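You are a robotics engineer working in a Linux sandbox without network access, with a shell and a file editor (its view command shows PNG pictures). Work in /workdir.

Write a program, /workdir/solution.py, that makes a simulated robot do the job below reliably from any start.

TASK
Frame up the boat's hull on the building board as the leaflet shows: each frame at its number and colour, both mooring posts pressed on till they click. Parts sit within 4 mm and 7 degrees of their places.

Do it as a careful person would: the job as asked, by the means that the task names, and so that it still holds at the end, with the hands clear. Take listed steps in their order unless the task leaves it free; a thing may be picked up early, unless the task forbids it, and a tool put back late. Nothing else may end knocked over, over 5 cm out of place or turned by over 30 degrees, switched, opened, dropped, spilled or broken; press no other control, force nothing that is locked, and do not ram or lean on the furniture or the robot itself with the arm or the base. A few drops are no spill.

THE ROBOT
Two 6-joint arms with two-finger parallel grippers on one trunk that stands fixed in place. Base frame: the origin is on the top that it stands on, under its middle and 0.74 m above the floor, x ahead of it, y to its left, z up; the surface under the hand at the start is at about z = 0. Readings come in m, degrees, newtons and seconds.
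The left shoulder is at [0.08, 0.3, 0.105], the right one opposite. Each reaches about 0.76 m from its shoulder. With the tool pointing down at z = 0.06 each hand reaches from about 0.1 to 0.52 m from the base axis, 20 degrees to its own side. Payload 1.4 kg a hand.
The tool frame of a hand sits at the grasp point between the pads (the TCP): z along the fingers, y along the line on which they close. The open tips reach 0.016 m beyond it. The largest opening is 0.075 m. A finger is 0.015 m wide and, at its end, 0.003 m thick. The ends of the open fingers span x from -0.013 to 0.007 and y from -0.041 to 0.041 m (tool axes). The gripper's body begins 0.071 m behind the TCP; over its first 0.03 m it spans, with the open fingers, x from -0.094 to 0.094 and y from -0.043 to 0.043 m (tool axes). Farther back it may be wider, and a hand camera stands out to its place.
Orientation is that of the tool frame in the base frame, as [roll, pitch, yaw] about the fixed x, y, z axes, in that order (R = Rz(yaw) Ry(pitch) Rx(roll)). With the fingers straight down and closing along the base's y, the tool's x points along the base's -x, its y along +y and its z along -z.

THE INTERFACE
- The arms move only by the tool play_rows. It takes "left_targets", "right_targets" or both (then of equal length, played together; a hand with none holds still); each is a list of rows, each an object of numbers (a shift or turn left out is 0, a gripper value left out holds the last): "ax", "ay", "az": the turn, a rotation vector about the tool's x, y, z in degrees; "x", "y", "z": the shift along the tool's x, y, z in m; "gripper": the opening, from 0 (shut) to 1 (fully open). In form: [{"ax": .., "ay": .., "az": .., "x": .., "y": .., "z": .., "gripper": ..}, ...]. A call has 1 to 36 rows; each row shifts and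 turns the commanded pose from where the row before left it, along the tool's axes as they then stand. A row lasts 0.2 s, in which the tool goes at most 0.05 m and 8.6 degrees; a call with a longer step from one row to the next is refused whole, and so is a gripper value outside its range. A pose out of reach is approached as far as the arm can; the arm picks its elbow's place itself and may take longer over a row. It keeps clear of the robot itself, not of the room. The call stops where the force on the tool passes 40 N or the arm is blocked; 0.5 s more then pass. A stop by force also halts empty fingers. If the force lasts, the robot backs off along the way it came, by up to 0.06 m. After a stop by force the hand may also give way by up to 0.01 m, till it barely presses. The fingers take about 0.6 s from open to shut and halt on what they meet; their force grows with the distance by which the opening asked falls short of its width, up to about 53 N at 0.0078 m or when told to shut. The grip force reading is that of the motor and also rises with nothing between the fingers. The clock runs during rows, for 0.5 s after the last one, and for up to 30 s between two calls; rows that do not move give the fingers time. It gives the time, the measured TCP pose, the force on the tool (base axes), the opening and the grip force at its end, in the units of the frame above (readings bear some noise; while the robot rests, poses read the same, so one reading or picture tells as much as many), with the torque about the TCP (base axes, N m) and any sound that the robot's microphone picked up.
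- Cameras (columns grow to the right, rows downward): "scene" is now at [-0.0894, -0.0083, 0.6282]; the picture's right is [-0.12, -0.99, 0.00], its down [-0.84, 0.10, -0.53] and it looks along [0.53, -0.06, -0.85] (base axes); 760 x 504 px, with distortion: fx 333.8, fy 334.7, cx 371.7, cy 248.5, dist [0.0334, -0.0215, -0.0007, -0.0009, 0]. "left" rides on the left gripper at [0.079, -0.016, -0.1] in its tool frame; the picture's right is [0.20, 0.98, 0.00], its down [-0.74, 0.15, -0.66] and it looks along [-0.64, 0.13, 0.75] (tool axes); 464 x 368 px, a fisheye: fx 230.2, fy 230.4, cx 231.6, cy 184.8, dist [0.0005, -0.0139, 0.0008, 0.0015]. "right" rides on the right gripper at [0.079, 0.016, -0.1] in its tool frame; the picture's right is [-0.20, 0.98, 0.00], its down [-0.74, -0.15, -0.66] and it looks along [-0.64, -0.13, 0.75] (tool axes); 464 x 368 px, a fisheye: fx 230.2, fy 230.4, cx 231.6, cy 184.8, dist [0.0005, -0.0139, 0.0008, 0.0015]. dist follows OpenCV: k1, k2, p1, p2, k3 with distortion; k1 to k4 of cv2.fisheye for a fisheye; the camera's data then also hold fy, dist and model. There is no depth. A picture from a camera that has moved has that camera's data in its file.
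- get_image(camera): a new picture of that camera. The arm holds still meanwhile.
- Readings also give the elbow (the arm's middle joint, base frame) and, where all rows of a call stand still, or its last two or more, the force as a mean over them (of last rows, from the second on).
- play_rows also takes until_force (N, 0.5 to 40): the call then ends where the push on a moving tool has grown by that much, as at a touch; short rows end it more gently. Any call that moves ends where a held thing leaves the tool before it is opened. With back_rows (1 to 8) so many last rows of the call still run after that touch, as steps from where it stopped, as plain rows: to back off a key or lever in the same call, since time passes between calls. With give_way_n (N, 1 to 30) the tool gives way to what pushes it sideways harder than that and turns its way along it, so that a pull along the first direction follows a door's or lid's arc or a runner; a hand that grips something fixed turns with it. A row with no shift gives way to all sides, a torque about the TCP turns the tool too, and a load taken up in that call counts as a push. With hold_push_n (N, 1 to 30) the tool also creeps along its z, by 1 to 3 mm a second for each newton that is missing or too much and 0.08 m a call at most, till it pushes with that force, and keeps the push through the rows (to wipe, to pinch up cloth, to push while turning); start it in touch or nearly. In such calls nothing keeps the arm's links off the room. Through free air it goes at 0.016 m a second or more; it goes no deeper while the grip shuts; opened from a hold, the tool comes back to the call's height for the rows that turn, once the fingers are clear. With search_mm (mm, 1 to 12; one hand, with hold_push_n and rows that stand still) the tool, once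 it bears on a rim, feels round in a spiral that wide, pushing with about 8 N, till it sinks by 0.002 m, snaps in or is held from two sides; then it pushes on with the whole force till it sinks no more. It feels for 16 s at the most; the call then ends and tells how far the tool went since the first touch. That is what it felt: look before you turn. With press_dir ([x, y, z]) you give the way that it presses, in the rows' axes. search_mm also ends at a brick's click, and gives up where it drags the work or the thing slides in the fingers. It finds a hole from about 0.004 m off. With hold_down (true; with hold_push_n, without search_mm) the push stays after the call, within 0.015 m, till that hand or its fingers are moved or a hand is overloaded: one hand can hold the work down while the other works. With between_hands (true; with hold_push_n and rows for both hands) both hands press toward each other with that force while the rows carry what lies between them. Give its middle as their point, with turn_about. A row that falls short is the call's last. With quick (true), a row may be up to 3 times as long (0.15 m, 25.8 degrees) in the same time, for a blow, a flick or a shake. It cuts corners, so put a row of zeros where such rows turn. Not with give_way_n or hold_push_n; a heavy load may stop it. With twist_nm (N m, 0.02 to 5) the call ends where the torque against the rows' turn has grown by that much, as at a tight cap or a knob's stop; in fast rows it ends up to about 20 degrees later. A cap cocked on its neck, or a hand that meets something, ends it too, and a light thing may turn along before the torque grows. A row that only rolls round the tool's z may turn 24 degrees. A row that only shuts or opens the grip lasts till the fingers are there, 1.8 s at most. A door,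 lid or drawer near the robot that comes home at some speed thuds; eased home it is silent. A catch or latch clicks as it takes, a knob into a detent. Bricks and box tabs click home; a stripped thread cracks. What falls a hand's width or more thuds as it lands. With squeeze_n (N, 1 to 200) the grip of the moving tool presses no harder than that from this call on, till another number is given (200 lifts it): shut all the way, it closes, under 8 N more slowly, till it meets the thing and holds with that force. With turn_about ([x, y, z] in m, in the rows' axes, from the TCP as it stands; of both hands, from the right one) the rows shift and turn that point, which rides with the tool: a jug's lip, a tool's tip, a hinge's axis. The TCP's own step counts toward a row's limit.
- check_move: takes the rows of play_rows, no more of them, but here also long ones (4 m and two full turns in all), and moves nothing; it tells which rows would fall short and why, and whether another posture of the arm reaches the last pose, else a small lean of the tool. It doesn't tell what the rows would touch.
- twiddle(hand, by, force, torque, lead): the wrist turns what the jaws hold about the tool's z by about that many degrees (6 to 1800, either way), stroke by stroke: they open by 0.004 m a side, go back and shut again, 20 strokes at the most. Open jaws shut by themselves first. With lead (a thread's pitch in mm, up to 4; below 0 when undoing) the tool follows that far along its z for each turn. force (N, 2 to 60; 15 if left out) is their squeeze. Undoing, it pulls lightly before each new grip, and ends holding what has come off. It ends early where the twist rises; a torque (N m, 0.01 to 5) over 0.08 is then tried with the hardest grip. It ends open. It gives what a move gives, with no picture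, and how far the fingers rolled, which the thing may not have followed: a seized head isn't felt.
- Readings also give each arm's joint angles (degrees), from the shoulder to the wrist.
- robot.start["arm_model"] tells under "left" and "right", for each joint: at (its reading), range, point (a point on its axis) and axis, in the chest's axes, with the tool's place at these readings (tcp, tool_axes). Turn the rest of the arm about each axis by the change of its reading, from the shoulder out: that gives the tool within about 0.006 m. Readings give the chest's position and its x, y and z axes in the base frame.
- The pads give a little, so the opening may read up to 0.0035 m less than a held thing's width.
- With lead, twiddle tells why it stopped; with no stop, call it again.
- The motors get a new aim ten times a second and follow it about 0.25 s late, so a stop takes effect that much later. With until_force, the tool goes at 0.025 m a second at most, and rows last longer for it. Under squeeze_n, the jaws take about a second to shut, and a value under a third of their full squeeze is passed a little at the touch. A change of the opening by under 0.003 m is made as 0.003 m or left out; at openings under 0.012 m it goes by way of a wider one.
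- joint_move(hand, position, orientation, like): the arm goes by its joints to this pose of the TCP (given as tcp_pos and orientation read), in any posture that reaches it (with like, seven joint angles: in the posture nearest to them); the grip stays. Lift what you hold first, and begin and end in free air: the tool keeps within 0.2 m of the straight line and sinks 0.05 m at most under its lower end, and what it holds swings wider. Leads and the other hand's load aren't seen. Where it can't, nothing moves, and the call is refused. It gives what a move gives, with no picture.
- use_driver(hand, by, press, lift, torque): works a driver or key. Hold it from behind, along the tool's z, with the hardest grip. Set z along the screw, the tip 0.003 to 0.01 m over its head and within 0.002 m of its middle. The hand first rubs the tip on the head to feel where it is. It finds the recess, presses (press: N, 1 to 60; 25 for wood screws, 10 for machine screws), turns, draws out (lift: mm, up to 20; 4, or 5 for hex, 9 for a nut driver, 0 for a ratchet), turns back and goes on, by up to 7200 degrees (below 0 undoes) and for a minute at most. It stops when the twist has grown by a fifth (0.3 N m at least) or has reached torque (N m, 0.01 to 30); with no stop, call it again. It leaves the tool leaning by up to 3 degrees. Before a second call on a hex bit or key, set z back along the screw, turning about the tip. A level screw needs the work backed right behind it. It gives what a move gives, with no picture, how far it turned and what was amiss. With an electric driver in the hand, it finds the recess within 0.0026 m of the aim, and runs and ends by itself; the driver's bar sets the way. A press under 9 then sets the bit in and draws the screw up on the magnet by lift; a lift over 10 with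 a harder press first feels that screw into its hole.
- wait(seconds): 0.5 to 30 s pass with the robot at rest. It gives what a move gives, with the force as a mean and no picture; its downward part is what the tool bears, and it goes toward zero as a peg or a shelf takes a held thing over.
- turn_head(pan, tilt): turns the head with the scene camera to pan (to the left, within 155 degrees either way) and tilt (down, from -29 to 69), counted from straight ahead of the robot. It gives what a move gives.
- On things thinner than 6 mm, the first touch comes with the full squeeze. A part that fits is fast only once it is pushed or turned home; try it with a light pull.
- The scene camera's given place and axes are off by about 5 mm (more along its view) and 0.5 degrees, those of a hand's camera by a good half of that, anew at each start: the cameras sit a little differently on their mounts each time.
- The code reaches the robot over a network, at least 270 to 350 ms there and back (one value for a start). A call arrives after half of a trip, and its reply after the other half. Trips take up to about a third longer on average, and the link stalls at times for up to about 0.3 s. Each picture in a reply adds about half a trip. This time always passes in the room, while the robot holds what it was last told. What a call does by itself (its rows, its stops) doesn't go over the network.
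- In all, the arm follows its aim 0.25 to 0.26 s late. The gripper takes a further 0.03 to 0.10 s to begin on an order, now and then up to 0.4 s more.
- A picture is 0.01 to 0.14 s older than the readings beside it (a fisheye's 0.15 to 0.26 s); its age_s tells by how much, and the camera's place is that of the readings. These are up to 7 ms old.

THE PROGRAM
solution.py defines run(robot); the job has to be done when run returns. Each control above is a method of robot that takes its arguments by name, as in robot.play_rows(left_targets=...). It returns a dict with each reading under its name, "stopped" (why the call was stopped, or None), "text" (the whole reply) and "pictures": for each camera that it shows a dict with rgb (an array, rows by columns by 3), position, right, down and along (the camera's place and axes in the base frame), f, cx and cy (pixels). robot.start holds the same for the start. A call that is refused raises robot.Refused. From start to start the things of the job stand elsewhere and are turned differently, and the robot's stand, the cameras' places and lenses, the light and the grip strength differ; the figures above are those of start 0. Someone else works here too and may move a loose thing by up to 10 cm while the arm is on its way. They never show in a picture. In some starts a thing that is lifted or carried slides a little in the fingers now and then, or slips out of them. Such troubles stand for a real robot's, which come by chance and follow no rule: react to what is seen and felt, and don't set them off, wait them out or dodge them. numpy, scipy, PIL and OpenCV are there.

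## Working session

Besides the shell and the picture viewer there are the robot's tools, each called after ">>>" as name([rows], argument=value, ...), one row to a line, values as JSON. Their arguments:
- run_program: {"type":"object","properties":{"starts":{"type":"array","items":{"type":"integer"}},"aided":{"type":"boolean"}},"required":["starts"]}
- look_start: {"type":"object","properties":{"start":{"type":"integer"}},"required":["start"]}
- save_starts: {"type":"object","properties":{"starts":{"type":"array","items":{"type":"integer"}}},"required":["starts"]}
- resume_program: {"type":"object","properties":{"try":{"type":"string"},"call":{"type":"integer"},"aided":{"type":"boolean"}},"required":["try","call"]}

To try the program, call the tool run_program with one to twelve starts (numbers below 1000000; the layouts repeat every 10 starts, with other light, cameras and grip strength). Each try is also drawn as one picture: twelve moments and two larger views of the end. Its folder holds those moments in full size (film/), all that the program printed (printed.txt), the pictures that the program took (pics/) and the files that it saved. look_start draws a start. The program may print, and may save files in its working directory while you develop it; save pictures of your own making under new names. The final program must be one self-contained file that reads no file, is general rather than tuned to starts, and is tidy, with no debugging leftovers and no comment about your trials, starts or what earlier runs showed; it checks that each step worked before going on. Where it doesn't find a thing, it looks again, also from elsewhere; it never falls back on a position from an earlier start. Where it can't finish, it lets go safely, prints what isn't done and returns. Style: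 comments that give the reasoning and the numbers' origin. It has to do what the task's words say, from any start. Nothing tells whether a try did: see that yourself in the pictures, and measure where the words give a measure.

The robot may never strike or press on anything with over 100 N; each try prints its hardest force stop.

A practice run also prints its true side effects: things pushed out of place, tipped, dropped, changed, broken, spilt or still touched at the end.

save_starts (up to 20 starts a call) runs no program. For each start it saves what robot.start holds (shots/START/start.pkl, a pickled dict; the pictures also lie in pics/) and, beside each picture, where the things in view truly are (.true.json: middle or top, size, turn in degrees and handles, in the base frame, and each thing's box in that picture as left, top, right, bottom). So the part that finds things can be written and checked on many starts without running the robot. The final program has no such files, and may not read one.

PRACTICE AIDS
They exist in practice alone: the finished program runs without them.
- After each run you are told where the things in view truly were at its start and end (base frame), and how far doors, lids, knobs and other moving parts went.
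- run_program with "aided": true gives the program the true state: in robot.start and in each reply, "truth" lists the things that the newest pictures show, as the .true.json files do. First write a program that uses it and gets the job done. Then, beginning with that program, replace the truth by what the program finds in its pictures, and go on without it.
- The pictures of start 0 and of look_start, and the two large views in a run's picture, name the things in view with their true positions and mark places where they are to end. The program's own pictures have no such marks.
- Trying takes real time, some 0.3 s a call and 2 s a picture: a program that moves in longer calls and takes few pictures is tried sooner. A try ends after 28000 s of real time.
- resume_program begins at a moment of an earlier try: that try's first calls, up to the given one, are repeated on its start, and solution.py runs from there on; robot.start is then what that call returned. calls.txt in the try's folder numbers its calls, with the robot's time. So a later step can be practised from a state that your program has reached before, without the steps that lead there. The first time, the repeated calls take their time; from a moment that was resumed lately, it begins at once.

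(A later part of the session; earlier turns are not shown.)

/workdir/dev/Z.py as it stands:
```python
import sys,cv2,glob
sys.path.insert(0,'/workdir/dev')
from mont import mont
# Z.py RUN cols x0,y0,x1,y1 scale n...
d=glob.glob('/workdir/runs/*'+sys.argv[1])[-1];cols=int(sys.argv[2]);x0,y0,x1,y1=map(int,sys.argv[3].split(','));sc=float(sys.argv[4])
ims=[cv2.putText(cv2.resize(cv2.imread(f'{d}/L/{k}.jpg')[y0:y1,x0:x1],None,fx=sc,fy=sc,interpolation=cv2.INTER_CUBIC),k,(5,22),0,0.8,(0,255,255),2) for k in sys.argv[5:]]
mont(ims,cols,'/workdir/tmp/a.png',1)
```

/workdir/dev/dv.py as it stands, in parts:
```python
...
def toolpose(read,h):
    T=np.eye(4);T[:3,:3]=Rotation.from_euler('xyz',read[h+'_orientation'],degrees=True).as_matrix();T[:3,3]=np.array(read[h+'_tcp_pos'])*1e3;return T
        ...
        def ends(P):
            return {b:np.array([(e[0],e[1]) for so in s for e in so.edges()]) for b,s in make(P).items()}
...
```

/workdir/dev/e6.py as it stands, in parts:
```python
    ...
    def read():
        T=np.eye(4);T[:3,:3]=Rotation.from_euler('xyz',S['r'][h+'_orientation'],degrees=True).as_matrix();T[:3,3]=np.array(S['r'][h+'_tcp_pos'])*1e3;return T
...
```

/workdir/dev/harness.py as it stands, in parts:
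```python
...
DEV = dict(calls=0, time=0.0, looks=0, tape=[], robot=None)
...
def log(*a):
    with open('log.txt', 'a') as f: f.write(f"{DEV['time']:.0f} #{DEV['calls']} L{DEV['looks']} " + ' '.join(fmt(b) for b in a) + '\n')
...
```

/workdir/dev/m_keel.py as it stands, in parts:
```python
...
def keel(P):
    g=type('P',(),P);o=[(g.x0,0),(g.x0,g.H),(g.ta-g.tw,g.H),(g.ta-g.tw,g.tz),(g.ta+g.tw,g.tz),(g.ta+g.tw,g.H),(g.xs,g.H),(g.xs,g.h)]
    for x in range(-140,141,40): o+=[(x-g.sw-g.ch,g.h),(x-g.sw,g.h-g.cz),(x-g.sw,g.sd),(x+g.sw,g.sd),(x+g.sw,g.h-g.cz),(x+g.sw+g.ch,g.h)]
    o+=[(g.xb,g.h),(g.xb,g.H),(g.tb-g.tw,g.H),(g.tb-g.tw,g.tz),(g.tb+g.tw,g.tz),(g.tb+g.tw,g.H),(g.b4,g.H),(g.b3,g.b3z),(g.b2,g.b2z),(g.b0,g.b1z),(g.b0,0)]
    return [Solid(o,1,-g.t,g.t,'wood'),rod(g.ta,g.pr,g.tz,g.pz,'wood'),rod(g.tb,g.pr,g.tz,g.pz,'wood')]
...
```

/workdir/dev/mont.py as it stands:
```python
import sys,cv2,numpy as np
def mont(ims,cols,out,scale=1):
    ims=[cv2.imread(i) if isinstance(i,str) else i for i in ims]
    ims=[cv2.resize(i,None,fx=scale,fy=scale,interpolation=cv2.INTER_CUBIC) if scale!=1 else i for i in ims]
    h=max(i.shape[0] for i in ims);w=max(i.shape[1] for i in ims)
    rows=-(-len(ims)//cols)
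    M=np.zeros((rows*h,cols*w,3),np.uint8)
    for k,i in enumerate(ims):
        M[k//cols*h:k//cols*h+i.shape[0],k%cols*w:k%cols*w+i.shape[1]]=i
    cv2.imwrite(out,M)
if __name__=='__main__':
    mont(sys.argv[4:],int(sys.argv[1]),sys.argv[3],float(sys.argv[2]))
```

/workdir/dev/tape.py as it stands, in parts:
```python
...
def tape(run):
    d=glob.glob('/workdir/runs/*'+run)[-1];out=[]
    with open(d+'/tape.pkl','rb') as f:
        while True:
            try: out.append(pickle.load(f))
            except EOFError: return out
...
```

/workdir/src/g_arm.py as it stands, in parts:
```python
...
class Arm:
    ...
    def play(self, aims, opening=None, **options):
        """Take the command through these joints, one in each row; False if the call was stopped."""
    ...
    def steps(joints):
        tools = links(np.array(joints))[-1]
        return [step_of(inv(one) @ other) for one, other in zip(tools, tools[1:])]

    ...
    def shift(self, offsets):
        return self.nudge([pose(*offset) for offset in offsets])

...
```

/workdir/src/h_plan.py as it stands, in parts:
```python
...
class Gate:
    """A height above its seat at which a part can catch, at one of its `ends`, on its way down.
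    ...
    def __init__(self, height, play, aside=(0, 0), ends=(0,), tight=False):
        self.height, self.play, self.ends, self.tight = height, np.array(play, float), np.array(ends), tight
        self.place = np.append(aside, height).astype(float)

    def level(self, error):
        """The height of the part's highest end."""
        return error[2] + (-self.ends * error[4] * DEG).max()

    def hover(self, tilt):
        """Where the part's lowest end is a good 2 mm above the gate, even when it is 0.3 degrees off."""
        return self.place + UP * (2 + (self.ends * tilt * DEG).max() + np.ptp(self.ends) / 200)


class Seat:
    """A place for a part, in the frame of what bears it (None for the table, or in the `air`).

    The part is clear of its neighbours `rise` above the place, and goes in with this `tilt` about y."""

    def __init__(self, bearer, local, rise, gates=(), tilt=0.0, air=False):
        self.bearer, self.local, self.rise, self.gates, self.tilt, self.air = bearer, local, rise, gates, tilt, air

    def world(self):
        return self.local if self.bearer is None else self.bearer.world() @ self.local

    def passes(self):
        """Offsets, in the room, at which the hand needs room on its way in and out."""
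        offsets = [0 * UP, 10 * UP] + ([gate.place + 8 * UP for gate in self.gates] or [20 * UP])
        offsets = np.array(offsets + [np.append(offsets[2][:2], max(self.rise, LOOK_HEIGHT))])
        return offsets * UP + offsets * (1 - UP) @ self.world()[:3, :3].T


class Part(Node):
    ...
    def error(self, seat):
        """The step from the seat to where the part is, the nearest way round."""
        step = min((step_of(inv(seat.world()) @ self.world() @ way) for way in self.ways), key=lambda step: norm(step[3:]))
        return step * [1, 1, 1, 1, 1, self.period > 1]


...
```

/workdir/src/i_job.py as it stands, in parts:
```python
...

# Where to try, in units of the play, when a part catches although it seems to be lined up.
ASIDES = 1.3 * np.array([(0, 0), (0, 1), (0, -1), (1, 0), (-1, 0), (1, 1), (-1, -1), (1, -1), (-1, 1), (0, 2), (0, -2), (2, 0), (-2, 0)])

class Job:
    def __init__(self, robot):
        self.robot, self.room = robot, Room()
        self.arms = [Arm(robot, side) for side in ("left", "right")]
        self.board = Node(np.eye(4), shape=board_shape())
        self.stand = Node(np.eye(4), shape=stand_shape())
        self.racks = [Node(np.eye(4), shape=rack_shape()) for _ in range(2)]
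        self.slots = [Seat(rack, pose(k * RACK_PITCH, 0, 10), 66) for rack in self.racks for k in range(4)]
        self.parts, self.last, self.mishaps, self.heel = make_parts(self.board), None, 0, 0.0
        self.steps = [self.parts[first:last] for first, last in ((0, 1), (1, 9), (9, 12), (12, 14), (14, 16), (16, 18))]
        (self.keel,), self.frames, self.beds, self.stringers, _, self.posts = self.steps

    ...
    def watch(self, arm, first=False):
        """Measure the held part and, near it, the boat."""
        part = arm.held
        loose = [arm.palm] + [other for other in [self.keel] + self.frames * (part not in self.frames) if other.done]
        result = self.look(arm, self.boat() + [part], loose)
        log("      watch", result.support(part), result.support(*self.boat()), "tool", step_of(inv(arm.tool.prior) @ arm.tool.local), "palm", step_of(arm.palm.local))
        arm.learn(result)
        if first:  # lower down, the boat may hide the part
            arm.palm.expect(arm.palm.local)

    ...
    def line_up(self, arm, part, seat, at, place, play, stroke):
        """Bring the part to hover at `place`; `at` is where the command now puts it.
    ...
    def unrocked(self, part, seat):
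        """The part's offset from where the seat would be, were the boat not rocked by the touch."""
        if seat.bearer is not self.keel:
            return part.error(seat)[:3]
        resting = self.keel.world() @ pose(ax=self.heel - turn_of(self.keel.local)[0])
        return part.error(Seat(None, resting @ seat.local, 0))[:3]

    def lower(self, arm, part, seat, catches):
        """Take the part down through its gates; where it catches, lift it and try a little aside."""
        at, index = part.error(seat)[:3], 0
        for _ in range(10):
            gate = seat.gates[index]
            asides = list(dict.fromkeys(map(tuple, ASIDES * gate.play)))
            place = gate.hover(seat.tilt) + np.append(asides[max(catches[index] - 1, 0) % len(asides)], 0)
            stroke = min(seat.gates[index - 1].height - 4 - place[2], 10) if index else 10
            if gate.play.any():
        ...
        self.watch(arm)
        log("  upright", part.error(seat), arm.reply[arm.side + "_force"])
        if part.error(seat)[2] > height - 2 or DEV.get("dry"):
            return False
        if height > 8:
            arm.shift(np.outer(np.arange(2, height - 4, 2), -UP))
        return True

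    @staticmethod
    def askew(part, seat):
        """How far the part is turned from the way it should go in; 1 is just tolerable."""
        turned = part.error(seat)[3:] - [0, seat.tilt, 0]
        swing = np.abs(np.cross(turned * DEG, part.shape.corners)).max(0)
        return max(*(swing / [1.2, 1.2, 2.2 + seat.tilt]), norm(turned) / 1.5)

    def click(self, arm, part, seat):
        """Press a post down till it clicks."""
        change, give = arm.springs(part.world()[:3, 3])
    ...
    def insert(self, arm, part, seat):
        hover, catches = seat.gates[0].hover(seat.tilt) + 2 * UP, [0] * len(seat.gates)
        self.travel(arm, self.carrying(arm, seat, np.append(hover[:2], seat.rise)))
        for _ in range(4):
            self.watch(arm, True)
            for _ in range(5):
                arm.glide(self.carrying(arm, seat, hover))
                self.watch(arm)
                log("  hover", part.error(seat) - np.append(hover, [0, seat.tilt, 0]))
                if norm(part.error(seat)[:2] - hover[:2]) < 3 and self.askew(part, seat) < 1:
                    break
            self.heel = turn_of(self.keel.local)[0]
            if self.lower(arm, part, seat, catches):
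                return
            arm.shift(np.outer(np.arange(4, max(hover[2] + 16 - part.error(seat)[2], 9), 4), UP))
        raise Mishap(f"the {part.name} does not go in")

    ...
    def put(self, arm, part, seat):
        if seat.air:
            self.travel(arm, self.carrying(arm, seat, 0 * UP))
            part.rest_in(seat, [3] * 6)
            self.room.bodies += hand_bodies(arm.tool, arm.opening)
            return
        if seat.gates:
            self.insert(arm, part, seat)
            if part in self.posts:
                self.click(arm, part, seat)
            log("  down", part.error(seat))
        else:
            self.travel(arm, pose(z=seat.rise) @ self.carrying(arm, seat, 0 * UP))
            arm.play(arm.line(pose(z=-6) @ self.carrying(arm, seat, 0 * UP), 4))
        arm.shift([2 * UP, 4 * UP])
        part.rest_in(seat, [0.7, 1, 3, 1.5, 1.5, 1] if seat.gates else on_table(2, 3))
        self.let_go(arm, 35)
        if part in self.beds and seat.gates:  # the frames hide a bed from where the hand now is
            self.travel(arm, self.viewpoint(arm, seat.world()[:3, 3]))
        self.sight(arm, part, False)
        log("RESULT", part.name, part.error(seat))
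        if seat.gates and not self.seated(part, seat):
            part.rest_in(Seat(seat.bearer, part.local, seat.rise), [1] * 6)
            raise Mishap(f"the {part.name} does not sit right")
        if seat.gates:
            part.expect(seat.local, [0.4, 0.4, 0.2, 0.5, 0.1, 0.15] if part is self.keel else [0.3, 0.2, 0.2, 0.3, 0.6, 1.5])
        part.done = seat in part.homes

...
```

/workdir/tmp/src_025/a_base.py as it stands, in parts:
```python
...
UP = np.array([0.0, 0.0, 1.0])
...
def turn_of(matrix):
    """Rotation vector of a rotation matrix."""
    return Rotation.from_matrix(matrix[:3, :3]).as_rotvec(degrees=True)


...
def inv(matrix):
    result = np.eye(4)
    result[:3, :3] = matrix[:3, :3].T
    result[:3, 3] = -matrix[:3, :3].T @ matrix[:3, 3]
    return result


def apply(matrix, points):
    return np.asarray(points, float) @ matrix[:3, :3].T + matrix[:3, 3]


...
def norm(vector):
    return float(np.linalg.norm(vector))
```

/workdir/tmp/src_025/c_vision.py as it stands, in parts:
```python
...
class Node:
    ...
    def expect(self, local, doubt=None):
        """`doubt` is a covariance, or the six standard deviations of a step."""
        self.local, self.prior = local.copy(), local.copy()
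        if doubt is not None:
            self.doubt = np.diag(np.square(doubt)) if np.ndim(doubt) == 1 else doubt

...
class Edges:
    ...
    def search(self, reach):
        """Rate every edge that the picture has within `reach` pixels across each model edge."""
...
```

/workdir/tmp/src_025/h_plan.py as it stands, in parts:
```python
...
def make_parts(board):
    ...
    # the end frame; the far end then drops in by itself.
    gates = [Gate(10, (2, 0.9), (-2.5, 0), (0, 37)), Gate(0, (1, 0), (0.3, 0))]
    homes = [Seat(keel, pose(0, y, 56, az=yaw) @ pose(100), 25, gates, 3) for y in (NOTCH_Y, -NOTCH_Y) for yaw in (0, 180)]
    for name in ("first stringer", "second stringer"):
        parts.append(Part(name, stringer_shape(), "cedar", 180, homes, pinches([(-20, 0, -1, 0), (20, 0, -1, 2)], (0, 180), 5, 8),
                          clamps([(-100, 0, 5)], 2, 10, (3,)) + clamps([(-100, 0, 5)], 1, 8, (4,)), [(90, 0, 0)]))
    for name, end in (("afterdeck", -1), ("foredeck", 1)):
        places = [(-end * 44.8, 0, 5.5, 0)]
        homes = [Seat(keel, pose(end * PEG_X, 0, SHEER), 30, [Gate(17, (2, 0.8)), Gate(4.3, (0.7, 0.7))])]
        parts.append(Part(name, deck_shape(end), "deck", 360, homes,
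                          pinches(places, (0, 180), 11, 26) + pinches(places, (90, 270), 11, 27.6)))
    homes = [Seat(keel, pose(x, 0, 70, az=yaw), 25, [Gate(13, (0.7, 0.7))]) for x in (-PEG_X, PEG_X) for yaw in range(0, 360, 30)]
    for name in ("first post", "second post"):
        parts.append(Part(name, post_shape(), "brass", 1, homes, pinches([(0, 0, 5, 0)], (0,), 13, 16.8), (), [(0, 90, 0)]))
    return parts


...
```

```bash
cd /workdir && cp tmp/src_025/h_plan.py src/h_plan.py && cp tmp/src_025/i_job.py src/i_job.py && cp tmp/src_025/g_arm.py src/g_arm.py && python3 - <<'E'
p='src/h_plan.py'; s=open(p).read()
s=s.replace('''        self.place = np.append(aside, height).astype(float)
''','''        self.place = np.append(aside, height).astype(float)
        self.tight = 0 < self.play.max() < 0.5  # narrower than the arm can be lined up to
''')
s=s.replace('''class Seat:
''','''class Hunch:
    """The odds of where a gate lies by the pictures' measure, which is a little biased.  Each miss rules out a place."""

    OFFSETS = np.stack(np.meshgrid(*[np.linspace(-3, 3, 61)] * 2), -1)

    def __init__(self, gate):
        self.play, self.misses = gate.play, 0
        spread = np.square(self.OFFSETS / (0.4 if gate.tight else 0.8)).sum(-1)
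        self.odds = np.exp(-spread / 2) + 0.04 * np.exp(-spread / 12)

    def miss(self, offset):
        gap = (self.OFFSETS - offset) * (self.play > 0) / (self.play + 1e-9)
        self.odds *= 1 - 0.8 * np.exp(-np.square(gap).sum(-1))
        self.misses += 1

    def best(self):
        """Where to aim, given that the arm scatters by 0.4 mm."""
        odds = cv2.GaussianBlur(self.odds, (0, 0), 4)
        return np.append(self.OFFSETS[np.unravel_index(odds.argmax(), odds.shape)] * (self.play > 0), 0)


class Seat:
''')
s=s.replace("Gate(4.3, (0.7, 0.7))","Gate(4.3, (0.35, 0.35))").replace("[Gate(13, (0.7, 0.7))]","[Gate(12.55, (0.3, 0.3))]")
open(p,'w').write(s)
p='src/i_job.py'; s=open(p).read()
a=s.index('# Where to try, in units'); b=s.index('class Job:')
s=s[:a]+s[b:]
a=s.index('    def lower('); b=s.index('    @staticmethod\n    def askew(')
s=s[:a]+'''    def lower(self, arm, part, seat, hunches):
        """Take the part down through its gates; where it catches, lift it and try a little aside."""
        at, index = part.error(seat)[:3], 0
        for _ in range(10):
            gate = seat.gates[index]
            place = gate.hover(seat.tilt) + hunches[index].best()
            stroke = min(seat.gates[index - 1].height - 4 - place[2], 10) if index else 10
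            if gate.tight:
                at = self.peck(arm, part, seat, at, gate, hunches[index], stroke)
                if at is None:
                    return False
            else:
                at = self.line_up(arm, part, seat, at, place, gate.play, stroke)
                if self.askew(part, seat) > 2.5:
                    return False
                tried = self.unrocked(part, seat)
                way = np.linspace(place, np.append(place[:2], gate.height - 5), 5)
                arm.shift((way - at)[int(norm(place - at) < 0.3):] @ seat.world()[:3, :3].T)
                at = way[-1]
                log("  gate", gate.height, part.error(seat))
                if gate.height and (gate.level(part.error(seat)) > gate.height - 3 or gate.ends.any()):
                    self.watch(arm)
                if gate.height and gate.level(part.error(seat)) > gate.height - 1.8:
                    log("  STUCK", part.error(seat))
                    index = np.argmin([abs(other.height - other.level(part.error(seat))) for other in seat.gates[:index + 1]])
                    hunches[index].miss((tried - seat.gates[index].place)[:2])
                    continue
            if gate is seat.gates[-1]:
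                way = np.linspace(at, at * [1, 1, 0] - 4 * UP, 3 + int(abs(at[2]) / 3))[1:]
                arm.shift((way - at) @ seat.world()[:3, :3].T)
                return True
            index += 1
        return False

    def peck(self, arm, part, seat, at, gate, hunch, stroke):
        """Set the part down lightly, again and again, till it drops through a tight gate.

        Sliding it about would not do: the boat rocks along with it.  Returns the new `at`, or None."""
        heights = np.array([0.3, 0.7, 1, 1, 0.7, 0.45, 0.25]) * (stroke + 2)
        for count in range(25):
            place = gate.place + hunch.best()
            way = place + np.outer(np.append(heights[2 * (not count):], [1.5, 0.5, -0.5, -1.8, -3.2, -3.2]), UP)
            way[:1, :2] = at[:2]
            arm.shift((way - at) @ seat.world()[:3, :3].T)
            self.watch(arm)
            landed, at = part.error(seat)[:3], way[-1].copy()
            log("  peck", count, place, part.error(seat), turn_of(self.keel.local)[0], arm.reply[arm.side + "_force"])
            if landed[2] < gate.height - 1.4 and not DEV.get("dry"):
                return at
            if abs(landed[2] - gate.height) < 1.4 and part.period == 1:
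                # So small a part shows its distance badly; but it now stands at a known height.
                sight = landed - apply(inv(seat.world()), arm.camera.world()[:3, 3])
                landed += sight * (gate.height - landed[2]) / sight[2]
                log("     projected", landed)
            if landed[2] > gate.height - 1.4:
                hunch.miss(landed[:2])
            else:
                log("  ENTRY", landed)
            at[:2] += (landed - place)[:2].clip(-3, 3) * max(0.9 - 0.2 * count, 0.4)
        return None

'''+s[b:]
s=s.replace('''        hover, catches = seat.gates[0].hover(seat.tilt) + 2 * UP, [0] * len(seat.gates)''','''        hover, hunches = seat.gates[0].hover(seat.tilt) + 2 * UP, [Hunch(gate) for gate in seat.gates]''')
s=s.replace("if self.lower(arm, part, seat, catches):","if self.lower(arm, part, seat, hunches):")
s=s.replace('''for other in [self.keel] + self.frames * (part not in self.frames) if other.done]''','''for other in [self.keel] + self.frames * (part not in self.frames) + self.decks if other.done]''')
s=s.replace("self.stringers, _, self.posts = self.steps","self.stringers, self.decks, self.posts = self.steps")
s=s.replace("[0.4, 0.4, 0.2, 0.5, 0.1, 0.15] if part is self.keel","[0.4, 0.4, 0.2, 1.5, 0.1, 0.15] if part is self.keel")
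open(p,'w').write(s)
E
cat > dev/hook_peck.py <<'E'

# experiment: peck statistics
_peck = Job.peck
def peck(self, arm, part, seat, at, gate, hunch, stroke):
    if not DEV.get(part.name):
        DEV[part.name] = DEV['dry'] = True
        _peck(self, arm, part, seat, at, gate, Hunch(gate), stroke); DEV['dry'] = False
        return None
    return _peck(self, arm, part, seat, at, gate, hunch, stroke)
Job.peck = peck
_build = Job.build
def build(self):
    self.steps[3] = []
    self.keel.expect(self.keel.prior, [0.4, 0.4, 0.2, 1.5, 0.1, 0.15])
    _build(self)
Job.build = build
E
./mk.sh dev/hook_peck.py
```

```text
(no output)
```

>>> resume_program(try="023_start14", call=573, aided=true)

```text
start 14: the program ran to its end; ended at 2241 s after 619 calls; force stops 0; side effects: hf post2 is still touched; picture: runs/028_start14/film.png
truly, at the start (base frame, m): plywood keel middle [0.274, 0.208, 0.049], turned -90.0 degrees; hull frame middle [0.182, -0.176, 0.04], turned -96.0 degrees; hull frame middle [0.228, -0.181, 0.04], turned -96.0 degrees; hull frame middle [0.274, -0.186, 0.04], turned -96.0 degrees; hull frame middle [0.32, -0.191, 0.04], turned -96.0 degrees; hull frame middle [0.278, -0.333, 0.04], turned -87.0 degrees; hull frame middle [0.324, -0.331, 0.04], turned -87.0 degrees; hull frame middle [0.369, -0.329, 0.04], turned -87.0 degrees; hull frame middle [0.415, -0.326, 0.04], turned -87.0 degrees; motor bed middle [0.3, -0.508, 0.016], turned -77.0 degrees; servo bed middle [0.356, -0.45, 0.016], turned -111.0 degrees; ballast saddle middle [0.515, -0.454, 0.012], turned -84.0 degrees; deck stringer middle [0.195, 0.211, 0.023], turned -90.0 degrees; deck stringer middle [0.235, 0.205, 0.023], turned -90.0 degrees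; pointed foredeck middle [0.614, -0.318, 0.008], turned -91.0 degrees; rounded afterdeck middle [0.493, 0.331, 0.008], turned -125.0 degrees
truly, at the end (base frame, m): plywood keel middle [0.489, -0.008, 0.059], turned -90.0 degrees; hull frame middle [0.489, -0.02, 0.054], turned 0.0 degrees; hull frame middle [0.489, 0.141, 0.054], turned -2.0 degrees; hull frame middle [0.489, -0.1, 0.054], turned -180.0 degrees; hull frame middle [0.489, 0.02, 0.054], turned -1.0 degrees; hull frame middle [0.489, 0.101, 0.054], turned 1.0 degrees; hull frame middle [0.489, -0.139, 0.054], turned 0.0 degrees; hull frame middle [0.489, 0.061, 0.054], turned 0.0 degrees; hull frame middle [0.489, -0.059, 0.054], turned 0.0 degrees; motor bed middle [0.489, 0.001, 0.062], turned 90.0 degrees; servo bed middle [0.489, 0.041, 0.062], turned -90.0 degrees; ballast saddle middle [0.489, -0.04, 0.058], turned 90.0 degrees; deck stringer middle [0.196, 0.211, 0.023], turned -90.0 degrees; deck stringer middle [0.236, 0.205, 0.023], turned -90.0 degrees; pointed foredeck middle [0.489, -0.153, 0.092], turned -90.0 degrees; rounded afterdeck middle [0.488, 0.145, 0.092], turned -91.0 degrees
CRASH Mishap('the first post does not go in')
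```

```bash
cd /workdir; cat > dev/pk.py <<'E'
import sys,re,glob
for run in sys.argv[1:]:
    out=''
    for l in open(glob.glob('/workdir/runs/*'+run)[-1]+'/log.txt'):
        m=re.search(r'peck (\d+) \[(.*?)\] \[(.*?)\] (\S+)',l)
        if m:
            p=[float(v) for v in m[2].split()];e=[float(v) for v in m[3].split()]
            out+=f" |{m[1]} {p[0]:.1f},{p[1]:.1f}>{e[0]:.1f},{e[1]:.1f},{e[2]:.1f} h{float(m[4]):.1f}"
        elif 'projected' in l: e=[float(v) for v in re.search(r'\[(.*)\]',l)[1].split()];out+=f" P{e[0]:.1f}"
        elif 'ENTRY' in l: out+=' **IN**'
        elif re.search('PLAN|RESULT|STUCK|TEXT|press|MISHAP|down',l): out+='\n'+' '.join(l.split()[2:])[:130]
    print(out.replace('-0.0','0').replace('0.0','0'))
E
python3 dev/pk.py 028_start14
```

```text
L227 PLAN afterdeck left home 25 [44.8 -0.4 13.9] 1.34 |0 0,0>-0.4,0,1.5 h0.1 **IN** |1 0,0>-0.3,0.3,4.6 h-1.4 |2 0.1,-0.1>0.6,3.4,15.5 h-1.8 |3 0.1,-0.1>0,-0.4,5.9 h0.1 |4 0.1,0>0.2,-0.5,6.1 h0.1 |5 0.1,0.1>1.1,2.1,15.4 h-1.8 |6 0.1,0.1>1.2,2.2,15.5 h-1.7 |7 0.1,0.1>-0.2,-0.3,3.4 h0.6 |8 0.2,0.2>-0.1,-0.5,5.0 h0.7 |9 0.2,0.2>0,-0.5,4.5 h0.5 |10 0.2,0.2>0.2,-0.4,5.4 h0.2 |11 0.2,0.3>0.9,1.9,15.4 h-1.7 |12 0.2,0.3>1.6,2.0,15.5 h-1.7 |13 0.2,0.3>0.4,-0.3,4.6 h0.6 |14 0.2,0.3>0.6,-0.4,5.4 h0.6 |15 0.1,0.3>0.6,-0.3,4.5 h0.7 |16 0.1,0.3>0.6,-0.3,4.7 h0.5 |17 0.1,0.3>0.5,-0.4,5.5 h0.4 |18 0.1,0.3>1.4,2.1,15.4 h-1.6 |19 0.1,0.3>0.7,1.8,15.4 h-1.7 |20 0.1,0.3>1.0,1.8,15.5 h-1.6 |21 0.1,0.3>0.5,-0.4,4.4 h0.8 |22 0.1,0.4>-0.1,-0.5,5.6 h0.7 |23 0.1,0.4>0,-0.4,5.1 h0.7 |24 0.1,0.4>0.1,-0.4,5.7 h0.4 |0 0,0>-0.5,-0.2,0.8 h0.2
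L266 down [-0.3 1.3 -0.3 1.0 -0.3 -0.1]
L267 RESULT afterdeck [-0.17 06 0.13 00 -0.30 0.13]
L267 PLAN foredeck right home 30 [-44.8 -0.9 14.2] 1.11 |0 0,0>0.1,0,4.5 h-1.2 |1 -0.1,0>0.8,0,4.5 h-1.5 |2 -0.1,0>0.6,0,3.2 h-1.4 |3 -0.2,0>0.4,3.5,15.6 h-1.8 |4 -0.2,0>0.3,2.6,15.4 h-1.7 |5 -0.2,0>1.3,-0.7,5.9 h0.3 |6 -0.2,0>0.1,1.7,15.5 h-1.6 |7 -0.2,0>0.7,-0.7,7.9 h0.4 |8 -0.2,0>0.8,-0.6,6.5 h0.4 |9 -0.2,0>-0.3,2.0,15.3 h-1.6 |10 -0.2,0>0.2,-0.3,4.1 h0.8 |11 -0.2,0.1>-0.1,-0.7,7.4 h0.4 |12 -0.2,0.2>0,-0.7,6.5 h0.6 |13 -0.2,0.2>-0.7,1.8,15.5 h-1.7 |14 -0.2,0.2>0.5,-0.7,6.2 h0.4 |15 -0.2,0.2>-0.7,1.7,15.5 h-1.7 |16 -0.2,0.2>0.3,-0.6,7.6 h0.4 |17 -0.2,0.2>0.4,-0.4,6.7 h0.5 |18 -0.2,0.2>0.3,-0.5,6.2 h0.5 |19 -0.2,0.2>0.1,-0.6,6.8 h0.1 |20 -0.2,0.2>0.1,-0.5,7.2 h0.1 |21 -0.2,0.3>-0.7,2.1,15.4 h-1.7 |22 -0.2,0.3>0.3,-0.6,7.3 h0.2 |23 -0.2,0.3>-0.6,1.7,15.5 h-1.7 |24 -0.2,0.3>0,-0.5,6.9 h0.3 |0 0,0>-0.7,0,4.5 h-1.5 |1 0.1,0>0.9,-0.3,3.6 h-0.7 |2 0,0>1.0,-0.1,4.6 h-1.4 |3 0,0>0.3,3.2,15.5 h-1.7 |4 0,0>-0.4,2.6,15.5 h-1.7 |5 0,0>0.8,-0.9,5.4 h0.4 |6 0,0>0.5,-0.9,6.7 h0.1 |7 0,0>-0.5,2.0,15.5 h-1.7 |8 0,0>0.3,-0.8,6.4 h0.3 |9 0,0>0.6,-0.9,7.3 h0.4 |10 0,0>-0.3,1.5,15.6 h-1.7 |11 0,0>0.7,-0.9,5.8 h0.3 |12 0,0>0.7,-0.8,5.7 h0.6 |13 0,0>0.6,-1.0,6.3 h0.3 |14 0,0.1>-0.3,1.8,15.5 h-1.7 |15 0,0.1>0.9,-0.8,5.8 h0.3 |16 0,0.1>-0.1,1.5,15.5 h-1.8 |17 0,0.1>0.6,-0.9,6.6 h0.3 |18 0,0.1>0.5,-1.0,6.9 h0.3 |19 0,0.1>-0.4,1.5,15.5 h-1.7 |20 0,0.1>0.7,-0.9,6.2 h0.3 |21 0,0.1>0.8,-0.8,6.8 h0.1 |22 0,0.1>-0.2,1.7,15.5 h-1.7 |23 0,0.1>-0.4,2.0,15.6 h-1.6 |24 0,0.1>0.7,-1.1,6.7 h0.3 |0 0,0.1>0.1,-0.6,0.7 h0.2
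L336 down [-0.57 0.30 -0.22 0.93 02 -0.15]
L337 RESULT foredeck [0.56 -0.11 0.52 0.76 0.27 -0.75]
L337 PLAN second post left home 25 [0.3 0 13.4] 1.89 |0 0,0>-1.0,1.0,13.5 h-1.5 P0.6 |1 0,0>-1.0,1.2,13.6 h-1.4 P0.8 |2 0,0>-0.5,1.0,13.7 h-1.4 P1.5 |3 0,0>-0.9,0.3,13.6 h-1.4 P0.8 |4 0,0>-2.6,0.5,13.5 h-1.4 P-1.0 |5 0,0>-1.0,0,13.6 h-1.4 P0.8 |6 0,0>-1.1,-0.1,13.5 h-1.4 P0.6 |7 -0.1,0>-1.2,-0.5,13.5 h-1.5 P0.5 |8 -0.1,0>-1.7,-0.2,13.5 h-1.4 P0 |9 -0.2,0>-1.7,-0.1,13.5 h-1.4 P-0.1 |10 -0.2,-0.1>-1.9,0,13.4 h-1.5 P-0.4 |11 -0.1,-0.2>-2.2,-0.1,13.4 h-1.4 P-0.7 |12 0,-0.2>-2.0,-0.3,13.5 h-1.4 P-0.5 |13 0,-0.2>-2.3,0,13.4 h-1.4 P-0.8 |14 0,-0.2>-1.3,-0.4,13.5 h-1.5 P0.3 |15 0,0.3>-0.7,-0.5,13.5 h-1.5 P1.0 |16 0,0.3>-1.2,-0.6,13.4 h-1.5 P0.3 |17 0,0.3>-0.6,-0.5,13.5 h-1.5 P1.1 |18 0,0.3>-1.8,-0.2,13.5 h-1.5 P-0.2 |19 0.1,0.4>-1.3,-0.3,13.5 h-1.5 P0.3 |20 0,0.5>-1.1,-0.4,13.4 h-1.5 P0.4 |21 0,0.5>-0.8,-0.5,13.5 h-1.5 P0.9 |22 0,0.5>-1.8,-0.1,13.5 h-1.5 P-0.1 |23 -0.2,-0.5>-2.3,0.3,13.5 h-1.6 P-0.7 |24 -0.2,-0.5>-1.5,-0.2,13.5 h-1.5 P0.2 |0 0,0>-0.8,-0.4,13.4 h-1.5 P0.6 |1 -0.1,0>-1.6,0.7,13.4 h-1.5 P-0.1 |2 0,0>-0.7,1.0,13.4 h-1.5 P0.7 |3 0,0>-0.5,1.1,13.5 h-1.4 P1.0 |4 0,0>-0.4,1.2,13.5 h-1.5 P1.3 |5 0,0>-1.1,0.1,13.4 h-1.5 P0.3 |6 -0.1,-0.1>-1.1,-0.3,13.4 h-1.5 P0.4 |7 -0.2,0>-1.7,-0.5,13.4 h-1.6 P-0.3 |8 -0.2,0.1>-1.2,-0.6,13.4 h-1.6 P0.3 |9 -0.2,0.1>-2.4,-0.1,13.3 h-1.5 P-1.1 |10 -0.2,0.1>-1.4,-0.5,13.4 h-1.6 P-0.1 |11 -0.2,0.2>-0.7,-0.7,13.4 h-1.5 P0.8 |12 -0.2,0.2>-1.6,-0.5,13.4 h-1.6 P-0.1 |13 -0.2,0.2>-2.0,-0.3,13.4 h-1.5 P-0.6 |14 -0.1,0.3>-1.9,-0.3,13.4 h-1.6 P-0.5 |15 -0.1,0.3>-1.0,-0.6,13.4 h-1.6 P0.4 |16 -0.1,0.3>-0.8,-0.6,13.4 h-1.6 P0.7 |17 -0.1,0.3>-1.3,-0.5,13.4 h-1.6 P0.1 |18 -0.1,0.3>-4.0,-0.7,9.0 h-1.3
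L390 TEXT ['heard: snap']
L390 press 3 [-3.7 -0.8 0.9 -0.2 -2.0 0] [-6.1, 0.9, 14.1]
L390 down [-3.3 -0.1 1.8 -0.2 -2.1 0]
L391 RESULT second post [-0.8 -0.4 1.1 0.2 -0.1 0]
L391 PLAN first post left stop 10 [1.1 0 12.1] 9.44
L396 RESULT first post [0.25 -0.61 00 00 00 00]
L396 PLAN first post right home 25 [0.3 0 13.4] 1.41 |0 0,0>0.2,-0.3,12.9 h-1.5 P0.7 |1 0,0>-0.6,-1.0,13.0 h-1.4 P0.1 |2 0,0>-1.0,-0.4,13.0 h-1.4 P-0.2 |3 0,0.1>-0.7,-0.9,12.9 h-1.4 P-0.1 |4 0,0.1>0.3,-0.7,13.0 h-0.2 P0.9 |5 0,0.1>-1.1,-1.2,12.9 h-1.3 P-0.5 |6 0,0.1>-0.6,-1.5,12.9 h-1.4 P0 |7 0,0.1>0.4,-1.2,12.9 h0.1 P0.9 |8 0,0.1>-0.5,-0.3,13.0 h-0.5 P0.2 |9 0,0.2>-0.6,-0.4,12.9 h-1.2 P0 |10 0,0.2>0.1,-0.4,12.9 h0.1 P0.7 |11 0,0.2>-1.0,-0.6,12.9 h-1.3 P-0.4 |12 0,0.2>-1.4,0,12.8 h-0.9 P-1.0 |13 0,0.2>-0.5,0,12.8 h-1.0 P-0.1 |14 0,0.3>-0.6,0.1,12.8 h-1.0 P-0.2 |15 0.1,0.3>-0.8,-0.4,12.8 h-1.2 P-0.5 |16 0.1,0.3>-0.3,-0.4,12.8 h-0.8 P0.1 |17 0.1,0.3>-0.8,-0.3,12.8 h-1.1 P-0.4 |18 0.1,0.3>-0.7,-0.5,12.8 h-0.8 P-0.3 |19 0.1,0.3>-0.7,-0.6,12.7 h-0.7 P-0.4 |20 0.2,0.3>0.1,-0.4,12.7 h-0.7 P0.3 |21 0.1,0.4>-0.4,-0.5,12.7 h-0.9 P-0.1 |22 0.1,0.4>-0.1,-0.4,12.8 h-0.8 P0.2 |23 0.1,0.4>0,0.2,13.1 h0 P0.8 |24 0.1,0.4>-1.2,-0.1,12.8 h-0.6 P-0.9 |0 0,0>0.3,2.0,13.7 h0 P2.1 |1 0,0>-2.9,0.9,11.2 h-0.4 P-4.9 |2 0,0>-1.0,1.2,12.8 h-1.0 P-0.6 |3 0,0>-0.4,-0.4,12.7 h-0.6 P-0.1 |4 0,0.1>-0.3,-0.7,12.8 h-1.2 P0 |5 0,0.1>0,-1.1,12.7 h-1.2 P0.3 |6 0,0.1>0.5,-1.4,12.7 h-0.8 P0.8 |7 0,0.1>-0.2,-1.9,12.8 h-1.1 P0.3 |8 0,0.1>0.3,-2.3,12.8 h-0.7 P0.7 |9 0,0.1>0.1,-1.8,12.8 h-1.1 P0.5 |10 0,0.1>-0.3,-1.7,12.7 h-0.4 P-0.1 |11 0,0.1>-0.6,-1.7,12.7 h-1.1 P-0.4 |12 0,0.1>-0.5,-0.6,12.8 h-0.2 P-0.2 |13 0,0.1>-0.7,-0.1,12.6 h-1.0 P-0.7 |14 0.1,0.1>1.0,0.3,13.8 h-0.1 P3.0 |15 0.1,0.1>-1.0,-0.3,12.7 h-1.0 P-0.7 |16 0.1,0.1>-0.8,-0.4,12.7 h-0.8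 P-0.7 |17 0.1,0.1>-0.3,0,12.7 h-0.6 P-0.1 |18 0.2,0.2>-0.5,0,12.7 h-0.6 P-0.3 |19 0.2,0.2>-0.6,-0.1,12.6 h-0.7 P-0.5 |20 0.2,0.2>-0.3,-0.2,12.7 h-0.8 P0 |21 0.2,0.2>0.9,0.2,12.6 h-0.4 P1.0 |22 0.2,0.3>-0.1,0,12.7 h-0.8 P0.2 |23 0.1,0.4>-0.6,-0.1,12.7 h-0.6 P-0.4 |24 0.1,0.4>-1.1,-0.3,12.7 h-0.8 P-0.9 |0 0.1,0.4>0.4,0.5,12.7 h-0.9 P0.6 |1 0,0.4>-0.4,-0.1,12.7 h-1.4 P-0.1 |2 0.1,0.4>0.8,-0.3,12.8 h-1.6 P1.2 |3 0.1,0.4>0.3,-1.0,12.7 h-1.1 P0.7 |4 0.1,0.4>-0.2,-0.7,12.7 h-1.2 P0.1 |5 0.1,0.4>-0.7,-1.1,12.7 h-1.1 P-0.4 |6 0.1,0.4>0.2,-0.6,12.8 h-1.1 P0.6 |7 0,0.4>0.5,-0.6,12.8 h-0.4 P0.9 |8 0,0.4>-1.0,-0.6,12.7 h-1.1 P-0.8 |9 0,0.4>-0.1,-0.7,12.7 h-1.3 P0.1 |10 0,0.4>-0.3,0,12.7 h-0.5 P-0.1 |11 0.1,0.4>-0.4,-0.1,12.7 h-1.2 P-0.1 |12 0.1,0.4>-0.3,0,12.7 h-1.1 P-0.2 |13 0.1,0.4>0.4,0.3,12.7 h-0.6 P0.7 |14 0,0.5>-0.5,0,12.7 h-1.1 P-0.3 |15 0,0.5>0.2,0.1,12.8 h-1.2 P0.5 |16 0,0.5>-0.4,0.1,12.7 h-1.3 P-0.1 |17 0,0.5>-0.1,0.2,12.7 h-1.4 P0.1 |18 -0.1,0.6>-0.2,0.1,12.7 h-1.3 P0.1 |19 -0.1,0.6>-1.1,0.4,12.8 h-1.3 P-0.7 |20 0,0.6>-1.1,0.1,12.7 h-0.8 P-0.9 |21 0,0.6>0.2,0.8,12.8 h-0.4 P0.5 |22 -0.1,0.6>-0.6,0.6,12.7 h-1.2 P-0.4 |23 0,0.6>-0.5,0.8,12.7 h-0.9 P-0.3 |24 0.1,0.6>-0.2,0.7,12.6 h-0.5 P-0.1 |0 0.5,-0.1>0.4,0.2,12.8 h-1.2 P0.7 |1 0.5,-0.1>0.5,-0.1,13.5 h-0.2 P2.0 |2 0.5,-0.1>-0.8,-0.4,12.7 h-1.5 P-0.6 |3 0.5,-0.1>0.7,-0.5,13.0 h-0.2 P1.3 |4 0.5,-0.1>-0.5,-1.0,12.8 h-1.5 P-0.1 |5 0.5,-0.1>0.6,-1.1,12.9 h-0.1 P1.1 |6 0.5,-0.1>-1.0,-1.1,12.8 h-1.5 P-0.6 |7 0.5,-0.1>-0.3,-1.4,12.7 h-0.9 P0 |8 0.5,-0.1>1.3,-0.8,14.3 h-0.2 |9 0.5,-0.1>0.1,0.1,12.7 h-0.7 P0.3 |10 0.2,0.6>-0.3,0.3,12.8 h-1.2 P0.1 |11 0.6,-0.2>-0.4,-0.2,12.6 h-0.9 P-0.2 |12 0.6,-0.2>-0.4,-0.6,12.7 h-0.8 P-0.2 |13 0.6,-0.2>0.2,-0.5,12.7 h-0.7 P0.4 |14 0.1,0.7>-0.1,-0.6,12.8 h-0.9 P0.3 |15 0.1,0.7>0,-0.3,12.8 h-0.6 P0.3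 |16 0.1,0.7>0.1,-0.4,12.8 h-0.8 P0.4 |17 0.1,0.7>-0.3,-0.4,12.7 h-0.7 P0 |18 0.1,0.7>0.6,0.3,13.9 h-0.2 P2.6 |19 0.1,0.7>-1.2,0.2,12.6 h-0.8 P-1.0 |20 0.1,0.7>-0.4,0.6,12.9 h-0.2 P0.2 |21 0.1,0.9>-0.7,0.7,12.7 h-0.8 P-0.6 |22 0.2,0.9>-0.4,0.8,12.6 h-0.5 P-0.3 |23 0.3,0.9>-0.4,0.7,12.7 h-0.9 P-0.2 |24 0.3,1.0>-0.1,0.8,12.7 h-0.9 P0.2
L512 MISHAP the first post does not go in
```

```bash
cd /workdir && python3 dev/Z.py 028_start14 4 380,200,560,400 2.2 343 388 389 390 && grep -A3 "L38[89]\|L390" runs/028_start14/log.txt | grep watch | cut -c1-200; grep "L34[0-5]" runs/028_start14/log.txt | cut -c1-200
```

```text
1712 #924 L388       watch (0.88,26) (0.90,856) tool [-0.15 0.15 0.25 -0.05 -0.03 -0.03] palm [-0.74 -0.08 0.44 0.15 0.08 -0.02]
1716 #926 L389       watch (0.88,26) (0.89,854) tool [0.14 -0.37 0.02 0.04 0.02 0.04] palm [-0.73 -0.05 0.43 0.13 0.05 -0.03]
1720 #928 L390       watch (0.96,25) (0.91,855) tool [0.22 0.61 0.36 -0.09 0.05 -0.05] palm [-0.67 -0.10 0.39 0.15 0.16 -0.03]
1514 #825 L340       sight second post 0.43 (1.00,42) (1.00,42) [-0.25 -0.02 0.00 -0.00 -0.00 0.05] [-0.25 -0.02 0.00 -0.00 -0.00 0.05]
1514 #825 L340   over [-1.1 1.1 -1.5]
1517 #826 L340        lag [-0.0 0.6 0.6 1.5 0.9 0.5] [0.9 1.2 0.1]
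1517 #827 L341       sight second post 0.41 (1.00,41) (1.00,41) [-0.08 -0.02 -0.00 0.00 -0.00 0.08] [-0.08 -0.02 -0.00 0.00 -0.00 0.08]
1517 #827 L341   over [0.7 1.6 -0.2]
1521 #829 L341 closed 14.70 off [0.14 -0.20 -0.50 0.06 -0.23 0.04]
1526 #832 L342       watch (0.96,23) (0.89,837) tool [-0.6 -0.7 -1.3 0.2 -0.1 -0.1] palm [-0.45 -0.04 0.06 0.11 0.21 -0.02]
1529 #833 L342        lag [-0.1 0.2 0.8 1.7 0.2 0.5] [0.4 -2.6 6.5]
1529 #834 L343       watch (0.92,24) (0.90,852) tool [0.74 -0.87 0.75 -0.03 0.13 0.08] palm [-0.69 -0.10 0.32 0.25 0.22 -0.04]
1529 #834 L343   hover [-0.1 -4.0 5.3 -0.6 -0.4 -0.0]
1532 #835 L343        lag [-0.2 0.4 1.4 2.2 0.7 0.8] [0.2 -0.0 1.8]
1532 #836 L344       watch (0.88,26) (0.90,848) tool [-0.08 -0.33 -0.20 -0.03 -0.02 -0.02] palm [-0.71 -0.10 0.29 0.20 0.25 -0.03]
1532 #836 L344   hover [0.0 -0.5 1.7 0.3 0.0 0.0]
1536 #838 L345       watch (0.92,24) (0.89,856) tool [-0.20 -0.11 -0.55 -0.03 -0.05 -0.02] palm [-0.67 -0.09 0.35 0.21 0.03 -0.04]
1536 #838 L345   peck 0 [0.0 0.0 12.6] [-1.0 1.0 13.5 0.1 -2.7 0.0] -1.52 [1.8, -1.0, 6.1]
1536 #838 L345      projected [0.6 1.2 12.6]
```

View /workdir/tmp/a.png

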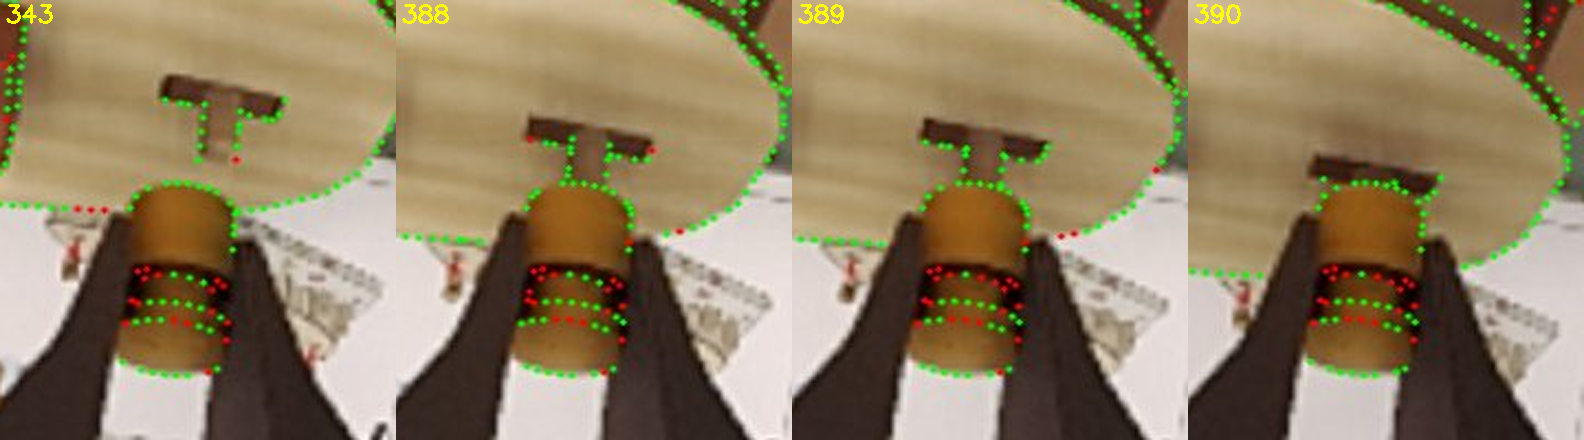

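```bash
cd /workdir/dev && cat > e1.py <<'E'
from tape import *
T=tape('028_start14');off=573
for i,(n,kw,r) in enumerate(T):
    c=i+off
    if n=='play_rows' and 'left_targets' in kw and 833<=c<=932 and (c<850 or c>905):
        P=toolpose(r,'left');print(c,len(kw['left_targets']),apply(P,[0,0,10]).round(1),np.round(r['left_orientation'],1),r['left_force'],r['left_width'])
E
python3 e1.py
```

```text
833 9 [492.9 168.6 115.4] [-179.6   23.5 -179. ] [1.8, -0.8, -0.5] 0.0147
835 9 [492.8 172.3 111.9] [ 179.4   23.1 -178.8] [3.1, -2.3, 0.6] 0.0147
837 11 [493.6 173.4 106.4] [ 179.7   23.9 -178.8] [1.8, -1.0, 6.1] 0.0147
839 13 [493.3 171.8 106.4] [ 179.6   23.8 -179.1] [2.5, 0.0, 6.6] 0.0147
841 13 [493.9 171.  106.3] [ 179.6   24.  -179.1] [2.0, -0.9, 5.9] 0.0147
843 13 [493.1 170.8 106.4] [ 179.5   23.9 -179.3] [2.0, -0.2, 5.9] 0.0147
845 13 [491.7 170.6 106.2] [ 179.5   23.8 -179.3] [1.3, -0.4, 6.7] 0.0147
847 13 [493.4 170.5 106. ] [ 179.5   24.  -179.3] [1.6, 0.4, 6.8] 0.0147
849 13 [493.1 170.2 106.2] [ 179.5   24.  -179.3] [2.6, -1.3, 5.9] 0.0147
907 13 [492.8 169.1 106.3] [ 179.8   23.5 -179.9] [1.4, -0.4, 5.3] 0.0149
909 13 [492.1 170.8 106.5] [ 179.8   23.4 -179.7] [1.1, 0.0, 5.7] 0.0149
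911 13 [492.8 169.8 105.9] [ 179.8   23.4 -179.8] [1.6, -0.7, 7.4] 0.0149
913 13 [493.3 169.1 106.2] [ 179.9   23.5 -179.8] [1.9, -0.4, 6.9] 0.0149
915 13 [492.8 169.9 106. ] [ 179.8   23.4 -179.8] [1.3, 0.3, 7.8] 0.0149
917 13 [492.4 169.9 106. ] [ 179.8   23.4 -179.8] [1.6, 1.2, 7.2] 0.0149
919 13 [492.7 170.3 106. ] [ 179.8   23.4 -179.8] [1.1, 0.0, 7.6] 0.0149
921 13 [493.6 170.4 106.1] [ 179.9   23.5 -179.7] [1.6, 0.1, 7.1] 0.0149
923 13 [493.6 170.1 106.1] [ 179.9   23.7 -179.7] [1.4, 0.0, 6.8] 0.0149
925 13 [493.3 170.6 106.1] [ 179.9   23.5 -179.7] [1.3, -1.1, 7.7] 0.0149
927 13 [490.3 169.9 102.6] [ 179.9   22.7 -179.9] [1.9, -1.4, 0.5] 0.0149
929 5 [490.3 169.7  96. ] [-179.9   23.4 -179.8] [-0.2, 0.0, 10.9] 0.0149
930 2 [489.9 169.9  93.9] [-179.8   23.5 -179.8] [-6.1, 0.9, 14.1] 0.0149
931 2 [490.3 170.6  94.7] [-179.8   23.6 -179.7] [-1.6, 0.7, 12.3] 0.0149
932 2 [490.2 170.4  95.2] [-179.8   23.5 -179.7] [-4.0, 1.0, 3.0] 0.0149
```

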